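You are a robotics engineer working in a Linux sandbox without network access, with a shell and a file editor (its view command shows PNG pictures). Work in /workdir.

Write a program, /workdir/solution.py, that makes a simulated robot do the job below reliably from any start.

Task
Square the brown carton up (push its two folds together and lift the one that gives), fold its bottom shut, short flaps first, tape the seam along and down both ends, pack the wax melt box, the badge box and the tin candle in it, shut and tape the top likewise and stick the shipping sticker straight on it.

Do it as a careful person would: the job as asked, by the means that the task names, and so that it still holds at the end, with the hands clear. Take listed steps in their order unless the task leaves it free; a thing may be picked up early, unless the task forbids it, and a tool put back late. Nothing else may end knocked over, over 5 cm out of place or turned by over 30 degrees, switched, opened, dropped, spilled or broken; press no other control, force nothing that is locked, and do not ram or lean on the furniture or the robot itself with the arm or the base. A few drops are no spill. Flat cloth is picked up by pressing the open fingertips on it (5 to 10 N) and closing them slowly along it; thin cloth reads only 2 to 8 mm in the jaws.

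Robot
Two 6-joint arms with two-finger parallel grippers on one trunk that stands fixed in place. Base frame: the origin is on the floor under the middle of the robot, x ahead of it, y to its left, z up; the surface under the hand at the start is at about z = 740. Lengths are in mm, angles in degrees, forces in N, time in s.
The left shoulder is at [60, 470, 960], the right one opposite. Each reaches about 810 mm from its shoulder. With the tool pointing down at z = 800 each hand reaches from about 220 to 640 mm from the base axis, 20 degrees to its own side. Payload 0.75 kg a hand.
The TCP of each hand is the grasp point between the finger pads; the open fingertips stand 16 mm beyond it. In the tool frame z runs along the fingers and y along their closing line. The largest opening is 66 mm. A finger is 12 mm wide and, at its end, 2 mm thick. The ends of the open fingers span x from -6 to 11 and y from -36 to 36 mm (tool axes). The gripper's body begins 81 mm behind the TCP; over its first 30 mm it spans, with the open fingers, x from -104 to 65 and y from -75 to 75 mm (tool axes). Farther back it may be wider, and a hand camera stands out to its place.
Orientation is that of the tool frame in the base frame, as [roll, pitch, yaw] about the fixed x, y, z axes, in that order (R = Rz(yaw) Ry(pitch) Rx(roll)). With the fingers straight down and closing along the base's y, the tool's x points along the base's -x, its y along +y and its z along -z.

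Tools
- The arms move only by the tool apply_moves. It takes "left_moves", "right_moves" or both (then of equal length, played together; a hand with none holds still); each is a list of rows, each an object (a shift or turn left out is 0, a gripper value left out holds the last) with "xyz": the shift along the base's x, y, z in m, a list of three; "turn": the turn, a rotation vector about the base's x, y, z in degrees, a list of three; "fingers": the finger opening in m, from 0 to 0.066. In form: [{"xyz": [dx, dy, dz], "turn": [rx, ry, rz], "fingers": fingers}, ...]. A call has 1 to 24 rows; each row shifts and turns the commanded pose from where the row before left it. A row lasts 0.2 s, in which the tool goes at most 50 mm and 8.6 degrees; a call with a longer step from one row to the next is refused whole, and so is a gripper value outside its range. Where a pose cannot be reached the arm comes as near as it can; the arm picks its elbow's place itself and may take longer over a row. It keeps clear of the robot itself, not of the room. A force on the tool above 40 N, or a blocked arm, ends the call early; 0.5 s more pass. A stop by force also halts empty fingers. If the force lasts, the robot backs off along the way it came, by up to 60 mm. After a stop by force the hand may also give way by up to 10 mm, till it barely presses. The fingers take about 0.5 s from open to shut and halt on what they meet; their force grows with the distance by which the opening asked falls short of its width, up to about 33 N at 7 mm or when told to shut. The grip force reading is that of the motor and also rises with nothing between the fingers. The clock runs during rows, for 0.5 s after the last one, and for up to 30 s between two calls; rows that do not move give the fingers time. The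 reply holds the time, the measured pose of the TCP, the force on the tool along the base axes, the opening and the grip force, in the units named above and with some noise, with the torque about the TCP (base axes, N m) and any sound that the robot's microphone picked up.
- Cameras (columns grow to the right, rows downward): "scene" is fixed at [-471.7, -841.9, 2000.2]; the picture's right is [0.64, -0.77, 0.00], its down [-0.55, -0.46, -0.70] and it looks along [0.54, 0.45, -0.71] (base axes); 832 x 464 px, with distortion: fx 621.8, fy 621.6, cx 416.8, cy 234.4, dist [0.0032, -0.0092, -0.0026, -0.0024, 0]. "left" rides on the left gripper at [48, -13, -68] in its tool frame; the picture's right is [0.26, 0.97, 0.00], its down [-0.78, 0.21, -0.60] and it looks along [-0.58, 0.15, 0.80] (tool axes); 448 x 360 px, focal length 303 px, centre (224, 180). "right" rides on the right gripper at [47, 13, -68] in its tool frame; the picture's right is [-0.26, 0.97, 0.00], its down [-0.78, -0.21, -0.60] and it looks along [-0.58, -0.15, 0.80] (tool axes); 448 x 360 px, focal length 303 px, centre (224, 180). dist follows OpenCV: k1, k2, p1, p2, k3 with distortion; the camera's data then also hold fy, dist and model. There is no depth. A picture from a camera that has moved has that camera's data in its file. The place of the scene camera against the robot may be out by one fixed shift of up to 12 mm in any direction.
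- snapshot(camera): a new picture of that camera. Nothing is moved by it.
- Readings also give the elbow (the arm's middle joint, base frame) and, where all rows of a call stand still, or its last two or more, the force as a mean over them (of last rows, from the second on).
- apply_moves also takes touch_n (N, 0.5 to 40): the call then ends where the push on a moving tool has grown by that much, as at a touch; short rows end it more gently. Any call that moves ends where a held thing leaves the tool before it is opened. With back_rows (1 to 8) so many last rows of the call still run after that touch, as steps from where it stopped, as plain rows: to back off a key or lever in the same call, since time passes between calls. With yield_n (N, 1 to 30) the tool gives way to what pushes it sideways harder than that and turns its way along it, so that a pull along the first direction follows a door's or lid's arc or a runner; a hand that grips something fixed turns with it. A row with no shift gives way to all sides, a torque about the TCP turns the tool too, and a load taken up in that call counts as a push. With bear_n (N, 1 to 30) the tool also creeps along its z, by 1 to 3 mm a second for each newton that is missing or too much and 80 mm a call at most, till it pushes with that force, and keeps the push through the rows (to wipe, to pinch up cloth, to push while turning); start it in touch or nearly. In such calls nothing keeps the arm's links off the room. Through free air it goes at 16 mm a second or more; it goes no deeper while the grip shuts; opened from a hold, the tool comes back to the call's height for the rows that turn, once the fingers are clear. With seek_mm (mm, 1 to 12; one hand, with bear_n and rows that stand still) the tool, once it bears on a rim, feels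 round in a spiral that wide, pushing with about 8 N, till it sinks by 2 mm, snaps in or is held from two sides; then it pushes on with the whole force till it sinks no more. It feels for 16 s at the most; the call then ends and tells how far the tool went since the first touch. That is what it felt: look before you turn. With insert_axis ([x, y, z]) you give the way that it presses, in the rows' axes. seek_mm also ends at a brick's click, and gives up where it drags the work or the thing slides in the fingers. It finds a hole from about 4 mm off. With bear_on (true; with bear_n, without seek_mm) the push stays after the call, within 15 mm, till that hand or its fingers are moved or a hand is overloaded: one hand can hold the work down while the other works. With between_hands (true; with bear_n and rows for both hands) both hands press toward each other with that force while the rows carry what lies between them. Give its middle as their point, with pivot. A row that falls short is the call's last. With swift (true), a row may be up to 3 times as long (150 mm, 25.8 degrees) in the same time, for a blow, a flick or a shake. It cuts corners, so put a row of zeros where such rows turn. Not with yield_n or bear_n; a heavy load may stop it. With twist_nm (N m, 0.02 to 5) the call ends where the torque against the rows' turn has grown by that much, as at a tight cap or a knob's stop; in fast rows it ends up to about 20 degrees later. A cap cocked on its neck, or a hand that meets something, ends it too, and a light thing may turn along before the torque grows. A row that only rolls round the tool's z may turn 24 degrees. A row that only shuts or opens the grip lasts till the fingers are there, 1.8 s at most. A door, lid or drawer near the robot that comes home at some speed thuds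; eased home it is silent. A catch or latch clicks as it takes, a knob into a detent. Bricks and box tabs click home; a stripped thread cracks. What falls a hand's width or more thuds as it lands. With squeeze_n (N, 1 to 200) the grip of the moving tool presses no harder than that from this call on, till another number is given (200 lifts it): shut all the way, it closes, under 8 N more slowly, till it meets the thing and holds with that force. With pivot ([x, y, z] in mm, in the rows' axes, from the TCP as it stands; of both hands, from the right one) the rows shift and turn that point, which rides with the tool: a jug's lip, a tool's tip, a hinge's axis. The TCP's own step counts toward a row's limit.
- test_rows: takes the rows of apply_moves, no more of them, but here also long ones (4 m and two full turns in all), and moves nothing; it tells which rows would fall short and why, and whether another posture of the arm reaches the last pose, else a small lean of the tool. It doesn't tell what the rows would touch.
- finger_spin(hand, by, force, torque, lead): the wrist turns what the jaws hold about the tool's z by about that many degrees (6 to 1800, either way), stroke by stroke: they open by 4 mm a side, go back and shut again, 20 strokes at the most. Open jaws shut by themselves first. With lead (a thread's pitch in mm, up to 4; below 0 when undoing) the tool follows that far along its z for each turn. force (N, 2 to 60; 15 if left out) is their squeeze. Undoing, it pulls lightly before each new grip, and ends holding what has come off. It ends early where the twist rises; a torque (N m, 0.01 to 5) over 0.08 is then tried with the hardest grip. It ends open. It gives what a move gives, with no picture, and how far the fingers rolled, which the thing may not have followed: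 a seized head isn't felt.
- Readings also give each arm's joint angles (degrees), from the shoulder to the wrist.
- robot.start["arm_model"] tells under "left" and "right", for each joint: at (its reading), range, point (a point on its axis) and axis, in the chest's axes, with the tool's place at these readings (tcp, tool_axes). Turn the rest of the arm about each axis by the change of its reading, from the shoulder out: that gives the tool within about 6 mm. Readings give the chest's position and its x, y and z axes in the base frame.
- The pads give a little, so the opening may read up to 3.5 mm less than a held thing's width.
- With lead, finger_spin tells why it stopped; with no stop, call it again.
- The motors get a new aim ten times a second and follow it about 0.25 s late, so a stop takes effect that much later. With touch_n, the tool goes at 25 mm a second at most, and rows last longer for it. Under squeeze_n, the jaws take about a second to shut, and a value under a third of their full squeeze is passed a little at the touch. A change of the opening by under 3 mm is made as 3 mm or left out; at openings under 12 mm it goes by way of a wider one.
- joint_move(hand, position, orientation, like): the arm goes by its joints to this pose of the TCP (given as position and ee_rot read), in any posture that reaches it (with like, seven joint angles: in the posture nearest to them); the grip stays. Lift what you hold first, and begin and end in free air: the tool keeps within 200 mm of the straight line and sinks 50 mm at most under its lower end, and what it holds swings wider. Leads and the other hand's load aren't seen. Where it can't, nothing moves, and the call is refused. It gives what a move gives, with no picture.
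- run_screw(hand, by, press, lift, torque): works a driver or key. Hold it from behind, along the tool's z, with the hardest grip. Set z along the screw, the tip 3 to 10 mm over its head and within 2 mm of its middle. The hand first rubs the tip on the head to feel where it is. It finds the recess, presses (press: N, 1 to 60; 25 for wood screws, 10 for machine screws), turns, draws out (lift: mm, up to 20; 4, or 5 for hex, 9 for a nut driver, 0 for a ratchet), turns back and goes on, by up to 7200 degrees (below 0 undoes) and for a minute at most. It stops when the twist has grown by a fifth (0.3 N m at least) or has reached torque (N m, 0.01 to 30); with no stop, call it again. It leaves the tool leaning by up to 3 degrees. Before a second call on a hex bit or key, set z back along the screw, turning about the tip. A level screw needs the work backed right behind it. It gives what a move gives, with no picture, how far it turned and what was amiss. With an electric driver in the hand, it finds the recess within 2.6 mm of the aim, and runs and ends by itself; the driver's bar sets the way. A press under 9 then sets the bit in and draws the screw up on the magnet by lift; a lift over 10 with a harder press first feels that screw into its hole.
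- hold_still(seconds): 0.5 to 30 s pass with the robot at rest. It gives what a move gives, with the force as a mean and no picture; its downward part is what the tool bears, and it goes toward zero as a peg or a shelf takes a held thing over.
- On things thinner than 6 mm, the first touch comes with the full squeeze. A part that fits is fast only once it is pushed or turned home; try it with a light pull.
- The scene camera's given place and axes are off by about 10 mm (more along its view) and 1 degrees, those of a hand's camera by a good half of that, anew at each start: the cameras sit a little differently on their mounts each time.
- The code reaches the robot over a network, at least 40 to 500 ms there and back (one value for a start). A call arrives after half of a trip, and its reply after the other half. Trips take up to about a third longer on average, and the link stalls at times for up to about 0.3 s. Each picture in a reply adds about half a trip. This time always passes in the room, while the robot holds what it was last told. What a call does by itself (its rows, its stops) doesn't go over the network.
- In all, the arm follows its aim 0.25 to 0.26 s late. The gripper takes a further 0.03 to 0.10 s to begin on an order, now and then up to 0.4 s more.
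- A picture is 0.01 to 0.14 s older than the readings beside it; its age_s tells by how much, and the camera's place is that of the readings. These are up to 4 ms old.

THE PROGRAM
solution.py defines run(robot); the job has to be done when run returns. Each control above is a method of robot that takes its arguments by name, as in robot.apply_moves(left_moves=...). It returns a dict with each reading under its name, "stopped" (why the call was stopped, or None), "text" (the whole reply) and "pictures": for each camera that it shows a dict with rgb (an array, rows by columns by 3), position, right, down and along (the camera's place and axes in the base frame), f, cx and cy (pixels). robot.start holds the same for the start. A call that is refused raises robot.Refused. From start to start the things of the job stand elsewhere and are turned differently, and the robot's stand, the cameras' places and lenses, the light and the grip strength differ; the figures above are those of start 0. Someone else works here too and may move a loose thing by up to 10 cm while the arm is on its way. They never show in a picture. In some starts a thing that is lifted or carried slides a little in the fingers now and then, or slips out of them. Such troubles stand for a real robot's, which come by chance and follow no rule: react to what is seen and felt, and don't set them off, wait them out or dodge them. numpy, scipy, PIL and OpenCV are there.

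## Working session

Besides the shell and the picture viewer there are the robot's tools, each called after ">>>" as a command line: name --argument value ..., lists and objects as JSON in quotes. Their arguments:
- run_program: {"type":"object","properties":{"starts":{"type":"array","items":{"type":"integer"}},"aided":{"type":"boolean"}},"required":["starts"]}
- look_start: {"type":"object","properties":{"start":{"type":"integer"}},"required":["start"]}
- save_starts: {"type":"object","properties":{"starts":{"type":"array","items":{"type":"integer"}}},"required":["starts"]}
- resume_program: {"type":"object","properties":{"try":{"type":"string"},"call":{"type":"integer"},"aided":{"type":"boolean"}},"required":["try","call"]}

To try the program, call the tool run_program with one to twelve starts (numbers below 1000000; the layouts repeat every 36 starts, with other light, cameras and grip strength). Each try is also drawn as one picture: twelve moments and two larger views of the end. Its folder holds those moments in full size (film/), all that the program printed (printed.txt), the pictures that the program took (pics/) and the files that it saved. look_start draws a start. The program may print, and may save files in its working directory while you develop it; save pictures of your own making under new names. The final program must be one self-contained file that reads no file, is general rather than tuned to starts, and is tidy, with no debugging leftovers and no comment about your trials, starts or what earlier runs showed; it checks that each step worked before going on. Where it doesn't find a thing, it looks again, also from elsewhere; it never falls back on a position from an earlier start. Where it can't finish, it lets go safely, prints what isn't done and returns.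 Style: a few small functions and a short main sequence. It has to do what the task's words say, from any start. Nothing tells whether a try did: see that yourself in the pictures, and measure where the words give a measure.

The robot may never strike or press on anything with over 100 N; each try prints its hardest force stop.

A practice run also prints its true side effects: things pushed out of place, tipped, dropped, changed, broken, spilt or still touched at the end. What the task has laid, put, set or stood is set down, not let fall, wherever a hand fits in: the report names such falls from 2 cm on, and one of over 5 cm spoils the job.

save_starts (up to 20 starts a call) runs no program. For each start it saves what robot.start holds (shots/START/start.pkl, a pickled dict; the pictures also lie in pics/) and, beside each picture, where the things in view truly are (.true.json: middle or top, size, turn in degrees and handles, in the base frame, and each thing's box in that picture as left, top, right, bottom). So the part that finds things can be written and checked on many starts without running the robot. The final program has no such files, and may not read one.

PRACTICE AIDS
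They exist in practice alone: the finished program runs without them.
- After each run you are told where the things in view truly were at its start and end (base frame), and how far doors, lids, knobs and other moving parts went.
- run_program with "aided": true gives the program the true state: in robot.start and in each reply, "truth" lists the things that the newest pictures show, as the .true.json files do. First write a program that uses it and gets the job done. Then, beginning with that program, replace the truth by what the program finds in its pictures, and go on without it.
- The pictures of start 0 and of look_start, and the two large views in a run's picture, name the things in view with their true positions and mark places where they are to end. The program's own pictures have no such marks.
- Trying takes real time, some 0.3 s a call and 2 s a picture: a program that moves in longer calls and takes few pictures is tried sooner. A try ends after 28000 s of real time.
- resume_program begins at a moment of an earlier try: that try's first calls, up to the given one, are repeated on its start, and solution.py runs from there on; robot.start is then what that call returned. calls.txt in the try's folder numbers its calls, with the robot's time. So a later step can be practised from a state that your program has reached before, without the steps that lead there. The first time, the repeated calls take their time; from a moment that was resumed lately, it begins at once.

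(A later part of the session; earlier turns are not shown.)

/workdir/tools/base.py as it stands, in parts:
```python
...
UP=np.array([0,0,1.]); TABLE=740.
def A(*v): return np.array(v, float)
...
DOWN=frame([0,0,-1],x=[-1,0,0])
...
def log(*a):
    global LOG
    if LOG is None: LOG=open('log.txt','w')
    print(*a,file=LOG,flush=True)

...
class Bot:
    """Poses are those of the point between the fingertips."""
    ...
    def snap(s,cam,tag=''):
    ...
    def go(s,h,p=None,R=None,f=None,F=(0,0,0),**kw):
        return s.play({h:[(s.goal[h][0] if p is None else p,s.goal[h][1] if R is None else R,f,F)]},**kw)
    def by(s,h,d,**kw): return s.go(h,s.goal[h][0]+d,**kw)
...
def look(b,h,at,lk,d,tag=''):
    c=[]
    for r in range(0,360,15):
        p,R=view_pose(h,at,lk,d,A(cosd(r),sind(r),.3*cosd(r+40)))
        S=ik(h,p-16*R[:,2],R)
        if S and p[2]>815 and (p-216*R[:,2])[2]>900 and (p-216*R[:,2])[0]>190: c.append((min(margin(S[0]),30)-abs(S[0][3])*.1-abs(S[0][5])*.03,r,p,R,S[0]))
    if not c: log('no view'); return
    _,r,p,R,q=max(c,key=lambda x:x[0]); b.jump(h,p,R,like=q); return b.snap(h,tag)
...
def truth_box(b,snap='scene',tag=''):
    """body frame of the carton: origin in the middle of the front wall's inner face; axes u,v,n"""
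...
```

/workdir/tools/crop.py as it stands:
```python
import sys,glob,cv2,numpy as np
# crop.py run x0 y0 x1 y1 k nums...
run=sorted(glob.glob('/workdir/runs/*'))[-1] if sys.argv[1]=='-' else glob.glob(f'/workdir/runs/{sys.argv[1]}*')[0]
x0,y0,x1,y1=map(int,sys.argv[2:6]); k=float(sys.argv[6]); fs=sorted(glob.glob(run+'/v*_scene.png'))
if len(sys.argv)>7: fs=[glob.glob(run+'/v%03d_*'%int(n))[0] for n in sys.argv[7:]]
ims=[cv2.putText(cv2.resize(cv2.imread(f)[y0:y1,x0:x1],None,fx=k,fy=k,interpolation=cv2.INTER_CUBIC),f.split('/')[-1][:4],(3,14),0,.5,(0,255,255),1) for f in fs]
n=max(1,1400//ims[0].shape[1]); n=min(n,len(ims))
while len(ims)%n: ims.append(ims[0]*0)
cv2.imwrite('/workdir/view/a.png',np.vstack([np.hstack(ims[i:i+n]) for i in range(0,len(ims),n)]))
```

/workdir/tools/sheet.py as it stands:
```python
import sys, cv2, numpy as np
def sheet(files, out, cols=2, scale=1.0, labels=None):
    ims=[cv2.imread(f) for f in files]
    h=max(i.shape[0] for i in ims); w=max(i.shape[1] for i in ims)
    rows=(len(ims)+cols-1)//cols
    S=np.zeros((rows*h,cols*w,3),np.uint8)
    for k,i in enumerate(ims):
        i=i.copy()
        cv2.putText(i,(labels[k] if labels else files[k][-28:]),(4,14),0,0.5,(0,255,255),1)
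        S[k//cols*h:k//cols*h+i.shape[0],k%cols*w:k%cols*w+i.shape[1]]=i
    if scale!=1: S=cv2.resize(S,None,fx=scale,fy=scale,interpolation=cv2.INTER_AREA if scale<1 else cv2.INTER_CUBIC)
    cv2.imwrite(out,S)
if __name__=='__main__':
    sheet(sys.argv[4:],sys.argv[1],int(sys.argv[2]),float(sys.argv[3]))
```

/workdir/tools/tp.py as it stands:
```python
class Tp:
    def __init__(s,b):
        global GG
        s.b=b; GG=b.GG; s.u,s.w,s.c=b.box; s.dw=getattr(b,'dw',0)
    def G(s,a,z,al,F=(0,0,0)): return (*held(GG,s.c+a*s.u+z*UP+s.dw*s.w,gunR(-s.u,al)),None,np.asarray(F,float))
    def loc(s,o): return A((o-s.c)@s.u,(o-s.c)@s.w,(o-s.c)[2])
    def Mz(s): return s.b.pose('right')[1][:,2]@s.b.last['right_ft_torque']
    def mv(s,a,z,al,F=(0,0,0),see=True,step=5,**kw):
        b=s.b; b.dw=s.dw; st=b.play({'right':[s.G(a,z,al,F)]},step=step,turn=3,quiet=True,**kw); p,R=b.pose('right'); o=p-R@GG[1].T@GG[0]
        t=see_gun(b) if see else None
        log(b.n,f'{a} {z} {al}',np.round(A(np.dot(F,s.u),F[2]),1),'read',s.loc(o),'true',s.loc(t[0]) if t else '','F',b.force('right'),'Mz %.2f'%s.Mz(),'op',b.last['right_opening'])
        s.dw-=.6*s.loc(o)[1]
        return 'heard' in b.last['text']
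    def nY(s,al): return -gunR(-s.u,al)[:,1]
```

View /workdir/view/a.png

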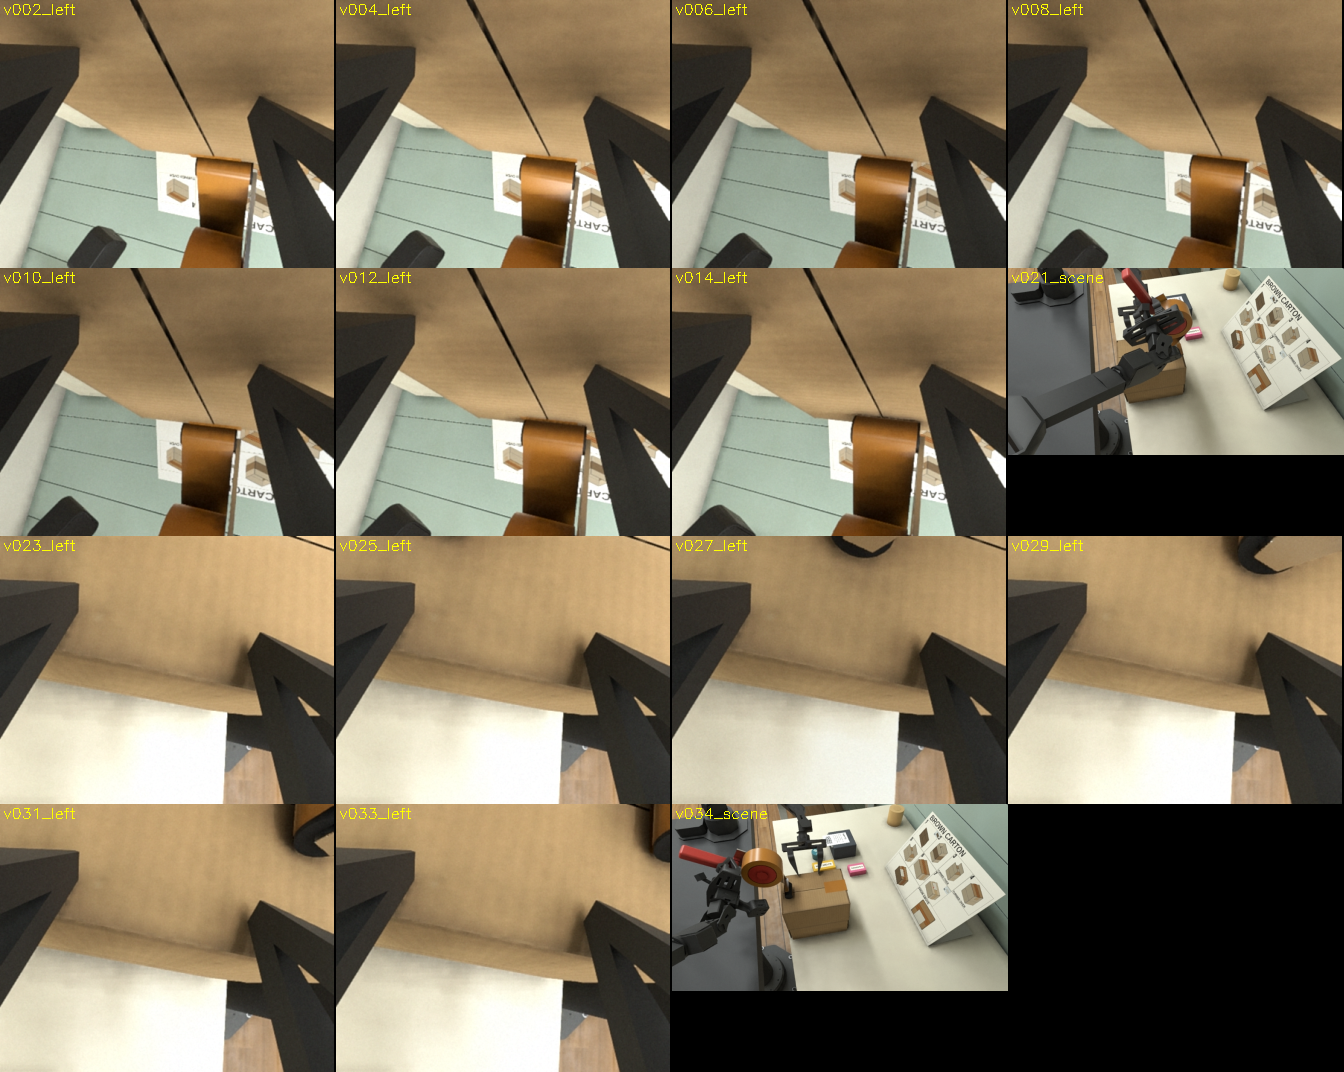

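```bash
cd /workdir && python3 tools/crop.py - 230 130 470 340 4 34
```

```text
(no output)
```

View /workdir/view/a.png

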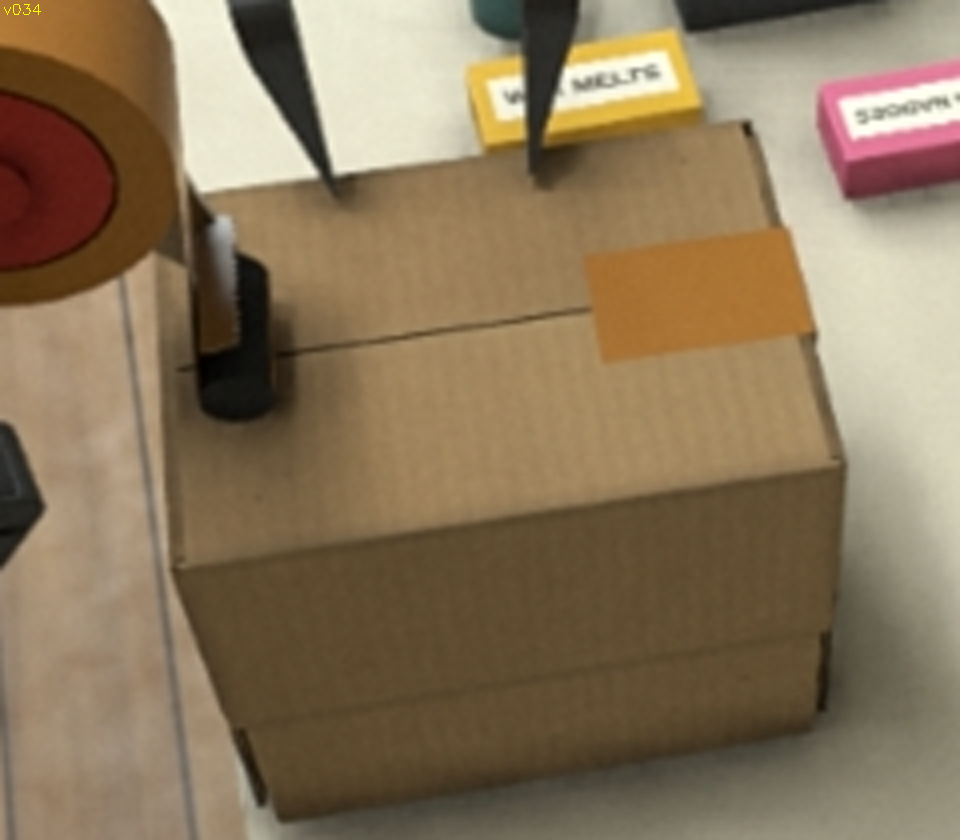

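```bash
cd /workdir && cat tools/tp.py > tools/e46.py; cat >> tools/e46.py <<'EOF'
def run(robot):
    b=Bot(robot); t=Tp(b); u,w,c=b.box
    t.mv(-95,10,36,-11*UP,see=0); b.snap('scene')
    t.mv(-60,10,40,-11*UP,see=0); b.snap('scene')
    t.mv(-20,10,46,-11*UP,see=0); b.snap('scene')
    t.mv(40,10,52,-11*UP,see=0); b.snap('scene')
    t.mv(-20,10,46,-11*UP,see=0); b.snap('scene')
    t.mv(-60,10,40,-11*UP,see=0); b.snap('scene')
    t.mv(-100,10,36,-11*UP); b.snap('scene')
EOF
tools/mk e46 063
```

```text
call 308 time 373.1 state of 373.0
```

>>> resume_program --try "063_start33" --call 308 --aided true

```text
start 33: the program ran to its end; ended at 394 s after 15 calls; force stops 0; side effects: order carton back bottom is still touched; order gun is still touched; picture: runs/064_start33/film.png
truly, at the start (base frame, mm): brown carton middle [469.0, -5.0, 742.0], turned -90.0 degrees; wax melt box middle [469.0, 180.0, 756.0], turned 0.0 degrees; brown carton inside top [424.0, -5.0, 818.0], turned -90.0 degrees; badge box middle [612.0, 133.0, 754.0], turned 179.0 degrees; tin candle middle [457.0, 272.0, 758.0], turned 40.0 degrees; shipping sticker middle [554.0, 290.0, 815.0], turned -90.0 degrees; brown carton front bottom flap middle [380.0, -5.0, 742.0], turned to 0.0 degrees (shut 90.0, open 0.0); brown carton back bottom flap middle [380.0, -155.0, 751.0], turned to 0.0 degrees (shut 90.0, open 0.0); brown carton left bottom flap middle [384.0, 25.0, 748.0], turned to 0.0 degrees (shut 90.0, open 0.0); label feeder middle [580.0, 290.0, 777.0], turned -90.0 degrees; brown carton right bottom flap middle [384.0, -185.0, 744.0], turned to -0.0 degrees (shut 90.0, open 0.0); brown carton left wall middle [469.0, 25.0, 748.0], turned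 to 2.0 degrees (shut 90.0, open 0.0); brown carton back wall middle [469.0, -155.0, 751.0], turned to 178.0 degrees (shut 90.0, open 0.0); brown carton right wall middle [469.0, -185.0, 744.0], turned to 2.0 degrees (shut 90.0, open 0.0); brown carton left top flap middle [554.0, 25.0, 748.0], turned to 0.0 degrees (shut 90.0, open 0.0); brown carton front top flap middle [558.0, -5.0, 742.0], turned to 0.0 degrees (shut 90.0, open 0.0)
truly, at the end (base frame, mm): brown carton middle [384.0, -143.0, 866.0], turned -4.0 degrees; wax melt box middle [469.0, 180.0, 756.0], turned 0.0 degrees; brown carton inside top [389.0, -67.0, 911.0], turned -4.0 degrees; badge box middle [612.0, 133.0, 754.0], turned 179.0 degrees; tin candle middle [457.0, 272.0, 758.0], turned 40.0 degrees; shipping sticker middle [554.0, 290.0, 815.0], turned -90.0 degrees; brown carton back bottom flap middle [391.0, -28.0, 917.0], turned to 90.3 degrees (shut 90.0, open 0.0); brown carton back wall middle [394.0, 10.0, 866.0], turned to 90.3 degrees (shut 90.0, open 0.0); red tape gun middle [219.0, -53.0, 1051.0], turned -7.0 degrees; brown carton left bottom flap middle [320.0, -62.0, 913.0], turned to 90.0 degrees (shut 90.0, open 0.0); brown carton right bottom flap middle [457.0, -71.0, 913.0], turned to 90.0 degrees (shut 90.0, open 0.0); brown carton front bottom flap middle [386.0, -105.0, 917.0], turned to 90.3 degrees (shut 90.0, open 0.0); brown carton left wall middle [282.0, -60.0, 866.0], turned to 89.7 degrees (shut 90.0, open 0.0); brown carton right wall middle [495.0, -73.0, 866.0], turned to 89.7 degrees (shut 90.0, open 0.0); brown carton back top flap middle [394.0, 8.0, 778.0], turned to 3.4 degrees (shut 90.0, open 0.0); brown carton left top flap middle [282.0, -60.0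, 781.0], turned to 0.0 degrees (shut 90.0, open 0.0)
truly, parts that move: brown carton front bottom flap turns from 90 (shut) to 0 (open) degrees: 0 at the start, 0 to 90.3 on the way, 90.3 at the end; brown carton back bottom flap turns from 90 (shut) to 0 (open) degrees: 0 at the start, 0 to 90.3 on the way, 90.3 at the end; brown carton left bottom flap turns from 90 (shut) to 0 (open) degrees: 0 at the start, 0 to 90 on the way, 90 at the end; brown carton right bottom flap turns from 90 (shut) to 0 (open) degrees: -0 at the start, -0 to 90 on the way, 90 at the end; brown carton left wall turns from 90 (shut) to 0 (open) degrees: 2 at the start, 2 to 89.8 on the way, 89.7 at the end; brown carton back wall turns from 90 (shut) to 0 (open) degrees: 178 at the start, 90.2 to 178 on the way, 90.3 at the end; brown carton right wall turns from 90 (shut) to 0 (open) degrees: 2 at the start, 2 to 89.8 on the way, 89.7 at the end; brown carton left top flap turns from 90 (shut) to 0 (open) degrees: 0 at the start, 0 to 0 on the way, 0 at the end
```

```bash
cd /workdir && tools/lg 064 | grep -v snap; python3 tools/crop.py - 230 130 470 340 1.4 2 4 6 8 10 12 15
```

```text
1 -95 10 36 [0. -11.] read [-91.8 1.2 10.7] true F [0. 0.7 5.1] Mz -0.67 op 21.6
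 heard: rip, rip
3 -60 10 40 [0. -11.] read [-58.5 0.6 10. ] true F [-1.8 -0.7 2.9] Mz -0.53 op 21.6
 heard: rip, rip
5 -20 10 46 [0. -11.] read [-17.9 2.3 9.8] true F [-1.9 -1.6 3.9] Mz -0.62 op 21.6
 heard: rip, rip
7 40 10 52 [0. -11.] read [43.1 0.8 9.3] true F [-1.6 0.1 3.6] Mz -0.37 op 21.6
 heard: rip, rip
9 -20 10 46 [0. -11.] read [-13.4 -3.8 9.8] true F [2.8 2.2 0.1] Mz -0.46 op 21.6
 heard: rip, rip
11 -60 10 40 [0. -11.] read [-53.1 -3. 10.1] true F [0.6 2.3 0.7] Mz -0.55 op 21.6
 heard: rip
14 -100 10 36 [0. -11.] read [-91.6 -1. 10.3] true [-80.8 0.3 9.9] F [2.9 1.9 0.3] Mz -0.62 op 21.6
```

View /workdir/view/a.png

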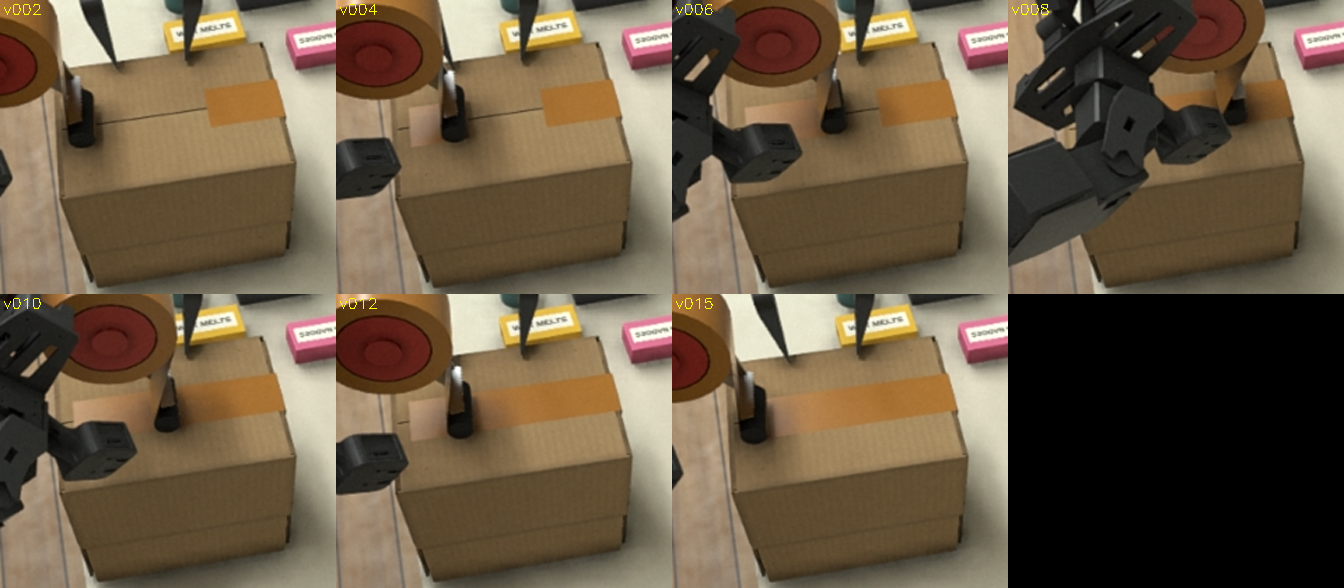

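```bash
cd /workdir
cat tools/tp.py > tools/e47.py; cat >> tools/e47.py <<'EOF'
def run(robot):
    b=Bot(robot); t=Tp(b); u,w,c=b.box
    for a,z,al,F in ((-112,10,34,-11*UP),(-122,10,32,-10*UP),(-130,10,30,-7*UP),(-132,4,30,-2*UP),(-130,-8,30,2*u),(-128,-12,30,4*u),(-128,-12,30,6*u),(-128,-12,30,8*u),(-128,-25,30,8*u),(-128,-40,30,8*u),(-128,-55,30,8*u)):
        t.mv(a,z,al,F)
EOF
tools/mk e47 064
```

```text
call 323 time 394.1 state of 393.9
```

>>> resume_program --try "064_start33" --call 323 --aided true

```text
start 33: the program ran to its end; ended at 407 s after 22 calls; force stops 0; side effects: order carton back bottom is still touched; order gun is still touched; picture: runs/065_start33/film.png
truly, at the start (base frame, mm): brown carton middle [469.0, -5.0, 742.0], turned -90.0 degrees; wax melt box middle [469.0, 180.0, 756.0], turned 0.0 degrees; brown carton inside top [424.0, -5.0, 818.0], turned -90.0 degrees; badge box middle [612.0, 133.0, 754.0], turned 179.0 degrees; tin candle middle [457.0, 272.0, 758.0], turned 40.0 degrees; shipping sticker middle [554.0, 290.0, 815.0], turned -90.0 degrees; brown carton front bottom flap middle [380.0, -5.0, 742.0], turned to 0.0 degrees (shut 90.0, open 0.0); brown carton back bottom flap middle [380.0, -155.0, 751.0], turned to 0.0 degrees (shut 90.0, open 0.0); brown carton left bottom flap middle [384.0, 25.0, 748.0], turned to 0.0 degrees (shut 90.0, open 0.0); label feeder middle [580.0, 290.0, 777.0], turned -90.0 degrees; brown carton right bottom flap middle [384.0, -185.0, 744.0], turned to -0.0 degrees (shut 90.0, open 0.0); brown carton left wall middle [469.0, 25.0, 748.0], turned to 2.0 degrees (shut 90.0, open 0.0); brown carton back wall middle [469.0, -155.0, 751.0], turned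 to 178.0 degrees (shut 90.0, open 0.0); brown carton right wall middle [469.0, -185.0, 744.0], turned to 2.0 degrees (shut 90.0, open 0.0); brown carton left top flap middle [554.0, 25.0, 748.0], turned to 0.0 degrees (shut 90.0, open 0.0); brown carton front top flap middle [558.0, -5.0, 742.0], turned to 0.0 degrees (shut 90.0, open 0.0)
truly, at the end (base frame, mm): brown carton middle [384.0, -143.0, 866.0], turned -4.0 degrees; wax melt box middle [469.0, 180.0, 756.0], turned 0.0 degrees; brown carton inside top [389.0, -67.0, 911.0], turned -4.0 degrees; badge box middle [612.0, 133.0, 754.0], turned 179.0 degrees; tin candle middle [457.0, 272.0, 758.0], turned 40.0 degrees; shipping sticker middle [554.0, 290.0, 815.0], turned -90.0 degrees; brown carton back bottom flap middle [392.0, -28.0, 917.0], turned to 90.3 degrees (shut 90.0, open 0.0); brown carton back wall middle [394.0, 10.0, 866.0], turned to 90.2 degrees (shut 90.0, open 0.0); red tape gun middle [188.0, -54.0, 984.0], turned -6.0 degrees; brown carton left bottom flap middle [320.0, -62.0, 913.0], turned to 90.0 degrees (shut 90.0, open 0.0); brown carton right bottom flap middle [457.0, -71.0, 913.0], turned to 90.0 degrees (shut 90.0, open 0.0); brown carton front bottom flap middle [386.0, -105.0, 917.0], turned to 90.3 degrees (shut 90.0, open 0.0); brown carton left wall middle [282.0, -60.0, 866.0], turned to 89.8 degrees (shut 90.0, open 0.0); brown carton right wall middle [496.0, -73.0, 866.0], turned to 89.8 degrees (shut 90.0, open 0.0); brown carton back top flap middle [394.0, 8.0, 778.0], turned to 3.3 degrees (shut 90.0, open 0.0); brown carton left top flap middle [282.0, -60.0, 782.0], turned to 0.0 degrees (shut 90.0, open 0.0)
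truly, parts that move: brown carton front bottom flap turns from 90 (shut) to 0 (open) degrees: 0 at the start, 0 to 90.3 on the way, 90.3 at the end; brown carton back bottom flap turns from 90 (shut) to 0 (open) degrees: 0 at the start, 0 to 90.3 on the way, 90.3 at the end; brown carton left bottom flap turns from 90 (shut) to 0 (open) degrees: 0 at the start, 0 to 90 on the way, 90 at the end; brown carton right bottom flap turns from 90 (shut) to 0 (open) degrees: -0 at the start, -0 to 90 on the way, 90 at the end; brown carton left wall turns from 90 (shut) to 0 (open) degrees: 2 at the start, 2 to 89.8 on the way, 89.8 at the end; brown carton back wall turns from 90 (shut) to 0 (open) degrees: 178 at the start, 90.2 to 178 on the way, 90.2 at the end; brown carton right wall turns from 90 (shut) to 0 (open) degrees: 2 at the start, 2 to 89.8 on the way, 89.8 at the end; brown carton left top flap turns from 90 (shut) to 0 (open) degrees: 0 at the start, 0 to 0 on the way, 0 at the end
```

```bash
cd /workdir && tools/lg 065 | grep -v snap; python3 tools/show.py - 3 448 scene
```

```text
 heard: rip
2 -112 10 34 [0. -11.] read [-104.2 -0.6 10.2] true [-93.7 -0.9 9.9] F [1.3 0.3 4.9] Mz -0.83 op 21.6
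4 -122 10 32 [0. -10.] read [-113.3 0.7 10.1] true [-103.2 -2.1 9.2] F [1.6 1.5 3.2] Mz -0.69 op 21.6
6 -130 10 30 [0. -7.] read [-130.6 0.3 -5.3] true [-122.9 -0.7 -10.1] F [0.8 0.3 -2.8] Mz 0.26 op 21.6
8 -132 4 30 [0. -2.] read [-129.8 5.3 -0.8] true [-122. 5. -5.1] F [0.4 1.5 -2. ] Mz 0.34 op 21.6
10 -130 -8 30 [2. -0.] read [-129.6 3.4 -8.9] true [-121.9 4.1 -14.1] F [-1. 0.4 -2.7] Mz 0.45 op 21.6
12 -128 -12 30 [4. -0.] read [-128.6 2. -12.4] true [-121.9 2.2 -20. ] F [-4.9 0.7 -2. ] Mz 0.60 op 21.6
 heard: rip
14 -128 -12 30 [6. -0.] read [-127. 1.5 -12.3] true [-121. 1.3 -19.9] F [-3.5 2.9 -7. ] Mz 0.87 op 21.6
 heard: rip
16 -128 -12 30 [8. -0.] read [-125. -1.8 -12.8] true [-121.7 -0.6 -23. ] F [-4.7 4.1 -4.6] Mz 0.88 op 21.9
18 -128 -25 30 [8. -0.] read [-124.4 -0.5 -27.2] true [-121.3 -0. -38.1] F [-5. 1.6 -1.4] Mz 0.90 op 22.1
[19] r [131.5 -27.8 1010.1] e [9. -1.6 14.9] F [-6 1 -1] op 22.1 q [79 0 145 175 54 -57]
 right hand out of reach, approached as far as the arm can: row 2 (row 2: joint 4 at its end (1 is at the shoulder); short by 4.0 mm and 1.0 degrees) | heard: rip
20 -128 -40 30 [8. -0.] read [-123.8 0. -31. ] true [-121.6 1.1 -44. ] F [-5.8 0.7 -1. ] Mz 0.96 op 22.1
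[21] r [137.6 -28.2 996.2] e [15.1 -2. 16. ] F [-6 2 -2] op 23.0 q [78 3 145 175 57 -58]
 right hand out of reach, approached as far as the arm can: row 4 (row 4: joint 4 at its end (1 is at the shoulder); short by 4.0 mm and 1.0 degrees)
22 -128 -55 30 [8. -0.] read [-116.7 -1.7 -43.5] true [-121.4 0.5 -63.8] F [-5.8 1.5 -1.8] Mz 1.01 op 23.0Traceback (most recent call last):
  File "/workdir/tools/show.py", line 23, in <module>
    cv2.imwrite('/workdir/view/a.png',np.vstack([np.hstack(ims[i:i+cols]) for i in range(0,len(ims),cols)]))
                                      ~~~~~~~~~^^^^^^^^^^^^^^^^^^^^^^^^^^^^^^^^^^^^^^^^^^^^^^^^^^^^^^^^^^^^
    return _nx.concatenate(arrs, 0, dtype=dtype, casting=casting)
           ~~~~~~~~~~~~~~~^^^^^^^^^^^^^^^^^^^^^^^^^^^^^^^^^^^^^^^
ValueError: need at least one array to concatenate
```

View /workdir/view/a.png

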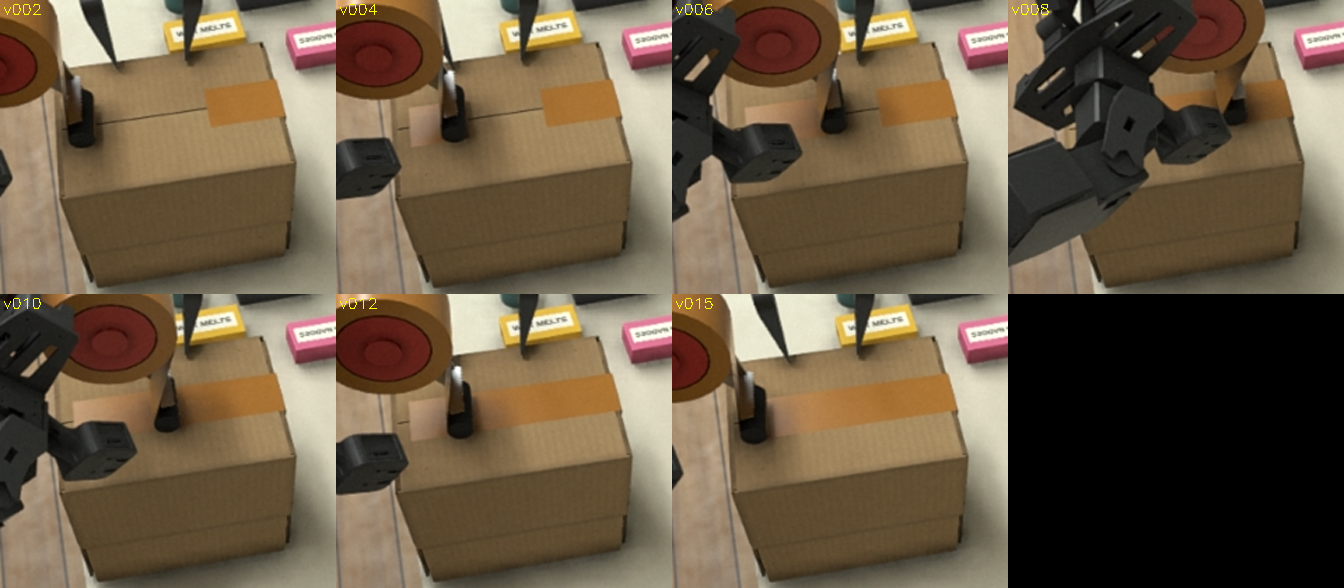

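```bash
cd /workdir && ls runs/065*/film; python3 - <<'EOF'
import cv2,glob,numpy as np
f=sorted(glob.glob('/workdir/runs/065*/film/*'))
im=[cv2.imread(x) for x in f]; print([i.shape for i in im])
cv2.imwrite('/workdir/view/a.png',cv2.resize(im[11],None,fx=1.6,fy=1.6))
EOF
```

```text
00_373s.png
01_373s.png
02_394s.png
03_394s.png
04_394s.png
05_394s.png
06_394s.png
07_394s.png
08_394s.png
09_394s.png
10_407s.png
11_407s.png
[(400, 640, 3), (400, 640, 3), (400, 640, 3), (400, 640, 3), (400, 640, 3), (400, 640, 3), (400, 640, 3), (400, 640, 3), (400, 640, 3), (400, 640, 3), (400, 640, 3), (400, 640, 3)]
```

View /workdir/view/a.png

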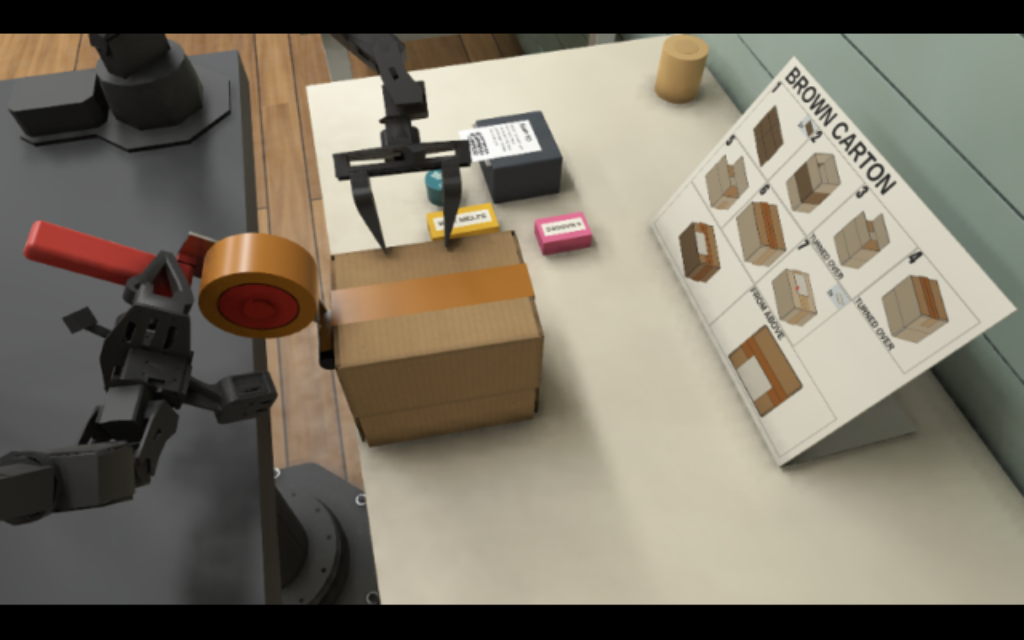

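```bash
cd /workdir
cat tools/tp.py > tools/e48.py; cat >> tools/e48.py <<'EOF'
def run(robot):
    b=Bot(robot); t=Tp(b); u,w,c=b.box
    for al in (32,36,40,44,48,52,56,60,64):
        t.mv(-128,-48,al,4*u,see=al%8==0)
        if 'snap' in b.last['text']: break
    t.mv(-140,-48,al); t.mv(-160,-30,al); t.mv(-170,30,al); t.mv(-170,80,al,step=20)
    b.go('left',F=(0,0,0)); b.by('left',A(0,10,40),step=10); b.by('left',A(0,150,30)); b.by('right',A(100,-250,0)); b.snap('scene')
    look(b,'left',c-108*u-30*UP,A(.6,-.7,-.7),230)
    look(b,'left',c+108*u-30*UP,A(-.35,-1,-.55),230); truth_box(b)
EOF
tools/mk e48 065
```

```text
call 345 time 407.3 state of 407.2
```

>>> resume_program --try "065_start33" --call 345 --aided true

```text
start 33: the program ran to its end; ended at 430 s after 24 calls; force stops 0; side effects: order gun is still touched; picture: runs/066_start33/film.png
truly, at the start (base frame, mm): brown carton middle [469.0, -5.0, 742.0], turned -90.0 degrees; wax melt box middle [469.0, 180.0, 756.0], turned 0.0 degrees; brown carton inside top [424.0, -5.0, 818.0], turned -90.0 degrees; badge box middle [612.0, 133.0, 754.0], turned 179.0 degrees; tin candle middle [457.0, 272.0, 758.0], turned 40.0 degrees; shipping sticker middle [554.0, 290.0, 815.0], turned -90.0 degrees; brown carton front bottom flap middle [380.0, -5.0, 742.0], turned to 0.0 degrees (shut 90.0, open 0.0); brown carton back bottom flap middle [380.0, -155.0, 751.0], turned to 0.0 degrees (shut 90.0, open 0.0); brown carton left bottom flap middle [384.0, 25.0, 748.0], turned to 0.0 degrees (shut 90.0, open 0.0); label feeder middle [580.0, 290.0, 777.0], turned -90.0 degrees; brown carton right bottom flap middle [384.0, -185.0, 744.0], turned to -0.0 degrees (shut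 90.0, open 0.0); brown carton left wall middle [469.0, 25.0, 748.0], turned to 2.0 degrees (shut 90.0, open 0.0); brown carton back wall middle [469.0, -155.0, 751.0], turned to 178.0 degrees (shut 90.0, open 0.0); brown carton right wall middle [469.0, -185.0, 744.0], turned to 2.0 degrees (shut 90.0, open 0.0); brown carton left top flap middle [554.0, 25.0, 748.0], turned to 0.0 degrees (shut 90.0, open 0.0); brown carton front top flap middle [558.0, -5.0, 742.0], turned to 0.0 degrees (shut 90.0, open 0.0)
truly, at the end (base frame, mm): brown carton middle [400.0, -147.0, 866.0], turned -1.0 degrees; wax melt box middle [469.0, 180.0, 756.0], turned 0.0 degrees; brown carton inside top [401.0, -70.0, 911.0], turned -1.0 degrees; badge box middle [612.0, 133.0, 754.0], turned 179.0 degrees; tin candle middle [457.0, 272.0, 758.0], turned 40.0 degrees; shipping sticker middle [554.0, 290.0, 815.0], turned -90.0 degrees; red tape gun middle [254.0, -289.0, 1140.0], turned -2.0 degrees; brown carton right bottom flap middle [470.0, -71.0, 913.0], turned to 90.0 degrees (shut 90.0, open 0.0); brown carton back bottom flap middle [402.0, -31.0, 917.0], turned to 90.3 degrees (shut 90.0, open 0.0); brown carton right wall middle [508.0, -71.0, 866.0], turned to 89.8 degrees (shut 90.0, open 0.0); brown carton back wall middle [403.0, 7.0, 866.0], turned to 90.2 degrees (shut 90.0, open 0.0); brown carton front bottom flap middle [401.0, -109.0, 917.0], turned to 90.2 degrees (shut 90.0, open 0.0); brown carton left bottom flap middle [333.0, -69.0, 913.0], turned to 90.0 degrees (shut 90.0, open 0.0); brown carton right top flap middle [508.0, -72.0, 782.0], turned to -0.0 degrees (shut 90.0, open 0.0); brown carton back top flap middle [403.0, 6.0, 778.0], turned to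 1.9 degrees (shut 90.0, open 0.0); brown carton left wall middle [295.0, -68.0, 866.0], turned to 89.8 degrees (shut 90.0, open 0.0)
truly, parts that move: brown carton front bottom flap turns from 90 (shut) to 0 (open) degrees: 0 at the start, 0 to 90.3 on the way, 90.2 at the end; brown carton back bottom flap turns from 90 (shut) to 0 (open) degrees: 0 at the start, 0 to 90.3 on the way, 90.3 at the end; brown carton left bottom flap turns from 90 (shut) to 0 (open) degrees: 0 at the start, 0 to 90 on the way, 90 at the end; brown carton right bottom flap turns from 90 (shut) to 0 (open) degrees: -0 at the start, -0 to 90 on the way, 90 at the end; brown carton left wall turns from 90 (shut) to 0 (open) degrees: 2 at the start, 2 to 89.8 on the way, 89.8 at the end; brown carton back wall turns from 90 (shut) to 0 (open) degrees: 178 at the start, 90.2 to 178 on the way, 90.2 at the end; brown carton right wall turns from 90 (shut) to 0 (open) degrees: 2 at the start, 2 to 89.8 on the way, 89.8 at the end; brown carton left top flap turns from 90 (shut) to 0 (open) degrees: 0 at the start, 0 to 0 on the way, 0 at the end
```

```bash
cd /workdir && tools/lg 066 | grep -v 'snap [lsr]'; ls runs/066*/*.png; python3 tools/show.py - 3 448 all
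```

```text
[1] r [138.3 -28.4 993.3] e [11.7 -1.9 1.3] F [-5 1 -1] op 23.0 q [78 3 145 175 57 -58]
 right hand out of reach, approached as far as the arm can: row 3 (row 3: joint 4 at its end (1 is at the shoulder); short by 4.0 mm and 1.0 degrees)
2 -128 -48 32 [4. -0.] read [-115.1 -2.8 -45.1] true [-122. -2. -67.2] F [-5.4 0.6 -1.2] Mz 1.06 op 23.0
3 -128 -48 36 [4. -0.] read [-102. -7.4 -42.6] true F [-4.4 1.2 -7.1] Mz 0.92 op 23.2
5 -128 -48 40 [4. -0.] read [-100.3 -4. -42.9] true [-110.2 -4.4 -64.3] F [-3.6 0.2 -8.2] Mz 0.83 op 23.2
 heard: snap
6 -128 -48 44 [4. -0.] read [-99.1 -1. -42.9] true F [-3.6 1.9 -7.5] Mz 0.80 op 23.2
8 -140 -48 44 [0. 0.] read [-106.3 -0.3 -35.8] true [-119.5 -1.1 -57.7] F [1.2 3.2 -7.2] Mz 0.27 op 23.2
10 -160 -30 44 [0. 0.] read [-125.5 -1.2 -21.8] true [-138.5 -1.3 -43.7] F [-1.6 0.6 -7.5] Mz 0.28 op 23.2
[11] r [142.3 -21.3 1056.5] e [29.2 -5.7 -39.2] F [1 0 -8] op 23.2 q [78 -8 140 176 38 -51]
 right hand out of reach, approached as far as the arm can: row 6 (row 6: joint 4 at its end (1 is at the shoulder); short by 6.0 mm and 1.0 degrees)
12 -170 30 44 [0. 0.] read [-126.5 -0.6 3.7] true [-139.7 -0.6 -18.4] F [1.4 0.1 -7.7] Mz 0.26 op 23.2
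14 -170 80 44 [0. 0.] read [-166. 14.7 94.4] true [-183.1 15.3 74.2] F [1.1 0.9 -5.5] Mz 0.15 op 23.2
[15] l [383.9 -4.2 922.4] e [1.2 3.2 -1.1] F [0 -1 3] op 65.8 q [43 27 91 60 43 91]
[16] l [381.5 4. 961.5] e [-1.2 1.4 -2. ] F [1 -1 -2] op 65.8 q [42 23 90 55 47 97]
[17] l [385.4 152.1 993.2] e [2.7 -0.5 -0.3] F [3 -1 -1] op 65.8 q [24 7 107 56 60 84]
[18] r [214.1 -263. 1156. ] e [1. 2.3 10.4] F [-1 0 -5] op 23.2 q [-3 -44 146 90 86 31]
[20] jump left [220.4 17.9 988. ] e [-1.7 2. 3.9] q [69 10 90 3 61 15] 
[22] jump left [522.1 37.6 971.1] e [-1.9 2.2 6.8] q [36 36 59 26 57 -121] 
 box o [400. -144.9 866. ] c [401.5 -69.9 866.2] u az -1.0 uz 0.00 vz -1.00 th 89.8
runs/066_start33/film.png
runs/066_start33/v002_left.png
runs/066_start33/v005_left.png
runs/066_start33/v008_left.png
runs/066_start33/v010_left.png
runs/066_start33/v012_left.png
runs/066_start33/v014_left.png
runs/066_start33/v019_scene.png
runs/066_start33/v021_left.png
runs/066_start33/v023_left.png
runs/066_start33/v024_scene.png
```

View /workdir/view/a.png

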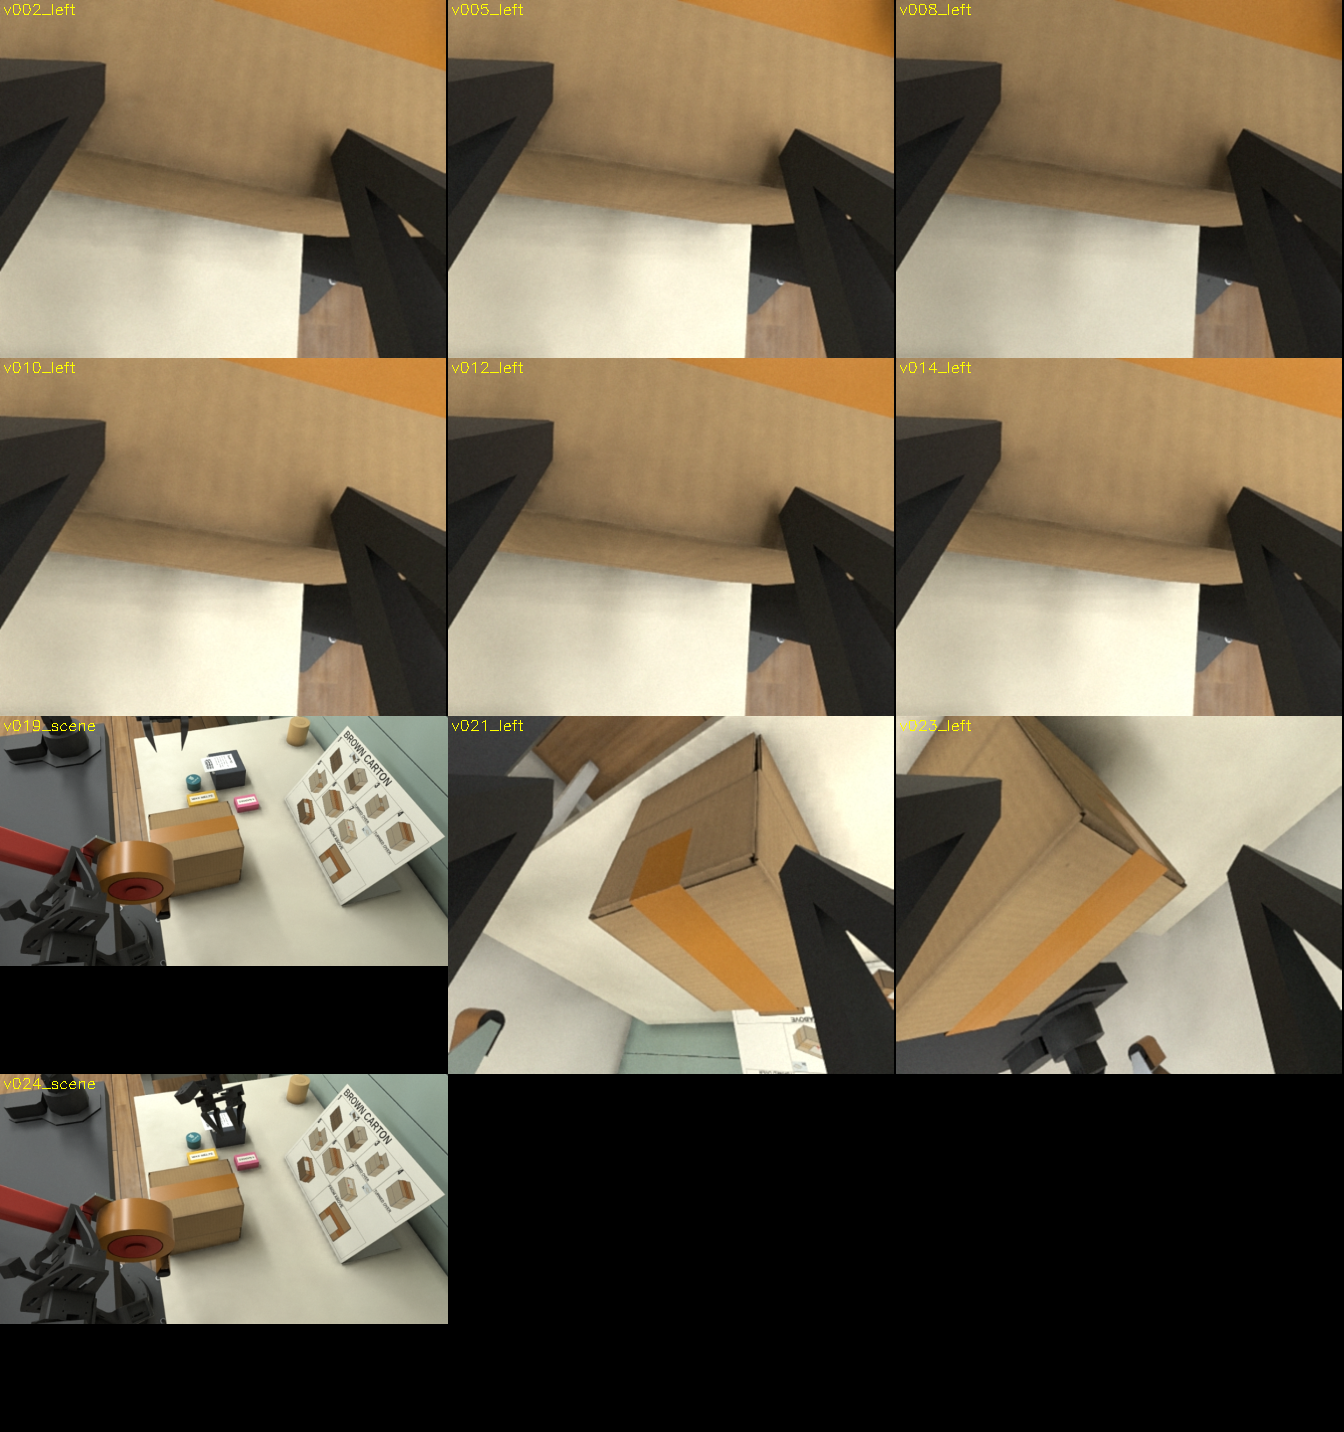

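```bash
cd /workdir
cat > tools/e49.py <<'EOF'
def run(robot):
    b=Bot(robot); b.go('left',A(450,200,1000),DOWN); b.snap('scene'); b.snap('left'); log(b.T['shipping sticker']); log(b.T['label feeder'])
    c=A(*b.T['shipping sticker']['centre'])
    look(b,'left',c-A(30,0,10),A(0,-1,-.35),200)
    look(b,'left',c-A(30,0,10),A(1,-.4,-.3),220)
    look(b,'left',c,A(.1,0,-1),200)
EOF
tools/mk e49 066
```

```text
call 369 time 429.9 state of 429.7
```

>>> resume_program --try "066_start33" --call 369 --aided true

```text
start 33: the program ran to its end; ended at 443 s after 9 calls; force stops 0; side effects: order gun is still touched; picture: runs/067_start33/film.png
truly, at the start (base frame, mm): brown carton middle [469.0, -5.0, 742.0], turned -90.0 degrees; wax melt box middle [469.0, 180.0, 756.0], turned 0.0 degrees; brown carton inside top [424.0, -5.0, 818.0], turned -90.0 degrees; badge box middle [612.0, 133.0, 754.0], turned 179.0 degrees; tin candle middle [457.0, 272.0, 758.0], turned 40.0 degrees; shipping sticker middle [554.0, 290.0, 815.0], turned -90.0 degrees; brown carton front bottom flap middle [380.0, -5.0, 742.0], turned to 0.0 degrees (shut 90.0, open 0.0); brown carton back bottom flap middle [380.0, -155.0, 751.0], turned to 0.0 degrees (shut 90.0, open 0.0); brown carton left bottom flap middle [384.0, 25.0, 748.0], turned to 0.0 degrees (shut 90.0, open 0.0); label feeder middle [580.0, 290.0, 777.0], turned -90.0 degrees; brown carton right bottom flap middle [384.0, -185.0, 744.0], turned to -0.0 degrees (shut 90.0, open 0.0); brown carton left wall middle [469.0, 25.0, 748.0], turned to 2.0 degrees (shut 90.0, open 0.0); brown carton back wall middle [469.0, -155.0, 751.0], turned to 178.0 degrees (shut 90.0, open 0.0); brown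 carton right wall middle [469.0, -185.0, 744.0], turned to 2.0 degrees (shut 90.0, open 0.0); brown carton left top flap middle [554.0, 25.0, 748.0], turned to 0.0 degrees (shut 90.0, open 0.0); brown carton front top flap middle [558.0, -5.0, 742.0], turned to 0.0 degrees (shut 90.0, open 0.0)
truly, at the end (base frame, mm): brown carton middle [400.0, -147.0, 866.0], turned -1.0 degrees; wax melt box middle [469.0, 180.0, 756.0], turned 0.0 degrees; brown carton inside top [401.0, -70.0, 911.0], turned -1.0 degrees; badge box middle [612.0, 133.0, 754.0], turned 179.0 degrees; tin candle middle [457.0, 272.0, 758.0], turned 40.0 degrees; shipping sticker middle [554.0, 290.0, 815.0], turned -90.0 degrees; red tape gun middle [254.0, -289.0, 1141.0], turned -2.0 degrees; label feeder middle [580.0, 290.0, 777.0], turned -90.0 degrees; brown carton back wall middle [403.0, 7.0, 866.0], turned to 90.2 degrees (shut 90.0, open 0.0); brown carton left bottom flap middle [333.0, -69.0, 913.0], turned to 90.0 degrees (shut 90.0, open 0.0); brown carton front bottom flap middle [401.0, -109.0, 917.0], turned to 90.2 degrees (shut 90.0, open 0.0); brown carton back bottom flap middle [402.0, -31.0, 917.0], turned to 90.3 degrees (shut 90.0, open 0.0); brown carton left wall middle [295.0, -68.0, 866.0], turned to 89.8 degrees (shut 90.0, open 0.0); brown carton right bottom flap middle [470.0, -71.0, 913.0], turned to 90.0 degrees (shut 90.0, open 0.0); brown carton right wall middle [508.0, -71.0, 866.0], turned to 89.8 degrees (shut 90.0, open 0.0); brown carton right top flap middle [508.0, -72.0, 782.0], turned to -0.0 degrees (shut 90.0, open 0.0)
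truly, parts that move: brown carton front bottom flap turns from 90 (shut) to 0 (open) degrees: 0 at the start, 0 to 90.3 on the way, 90.2 at the end; brown carton back bottom flap turns from 90 (shut) to 0 (open) degrees: 0 at the start, 0 to 90.3 on the way, 90.3 at the end; brown carton left bottom flap turns from 90 (shut) to 0 (open) degrees: 0 at the start, 0 to 90 on the way, 90 at the end; brown carton right bottom flap turns from 90 (shut) to 0 (open) degrees: -0 at the start, -0 to 90 on the way, 90 at the end; brown carton left wall turns from 90 (shut) to 0 (open) degrees: 2 at the start, 2 to 89.8 on the way, 89.8 at the end; brown carton back wall turns from 90 (shut) to 0 (open) degrees: 178 at the start, 90.2 to 178 on the way, 90.2 at the end; brown carton right wall turns from 90 (shut) to 0 (open) degrees: 2 at the start, 2 to 89.8 on the way, 89.8 at the end; brown carton left top flap turns from 90 (shut) to 0 (open) degrees: 0 at the start, 0 to 0 on the way, 0 at the end
```

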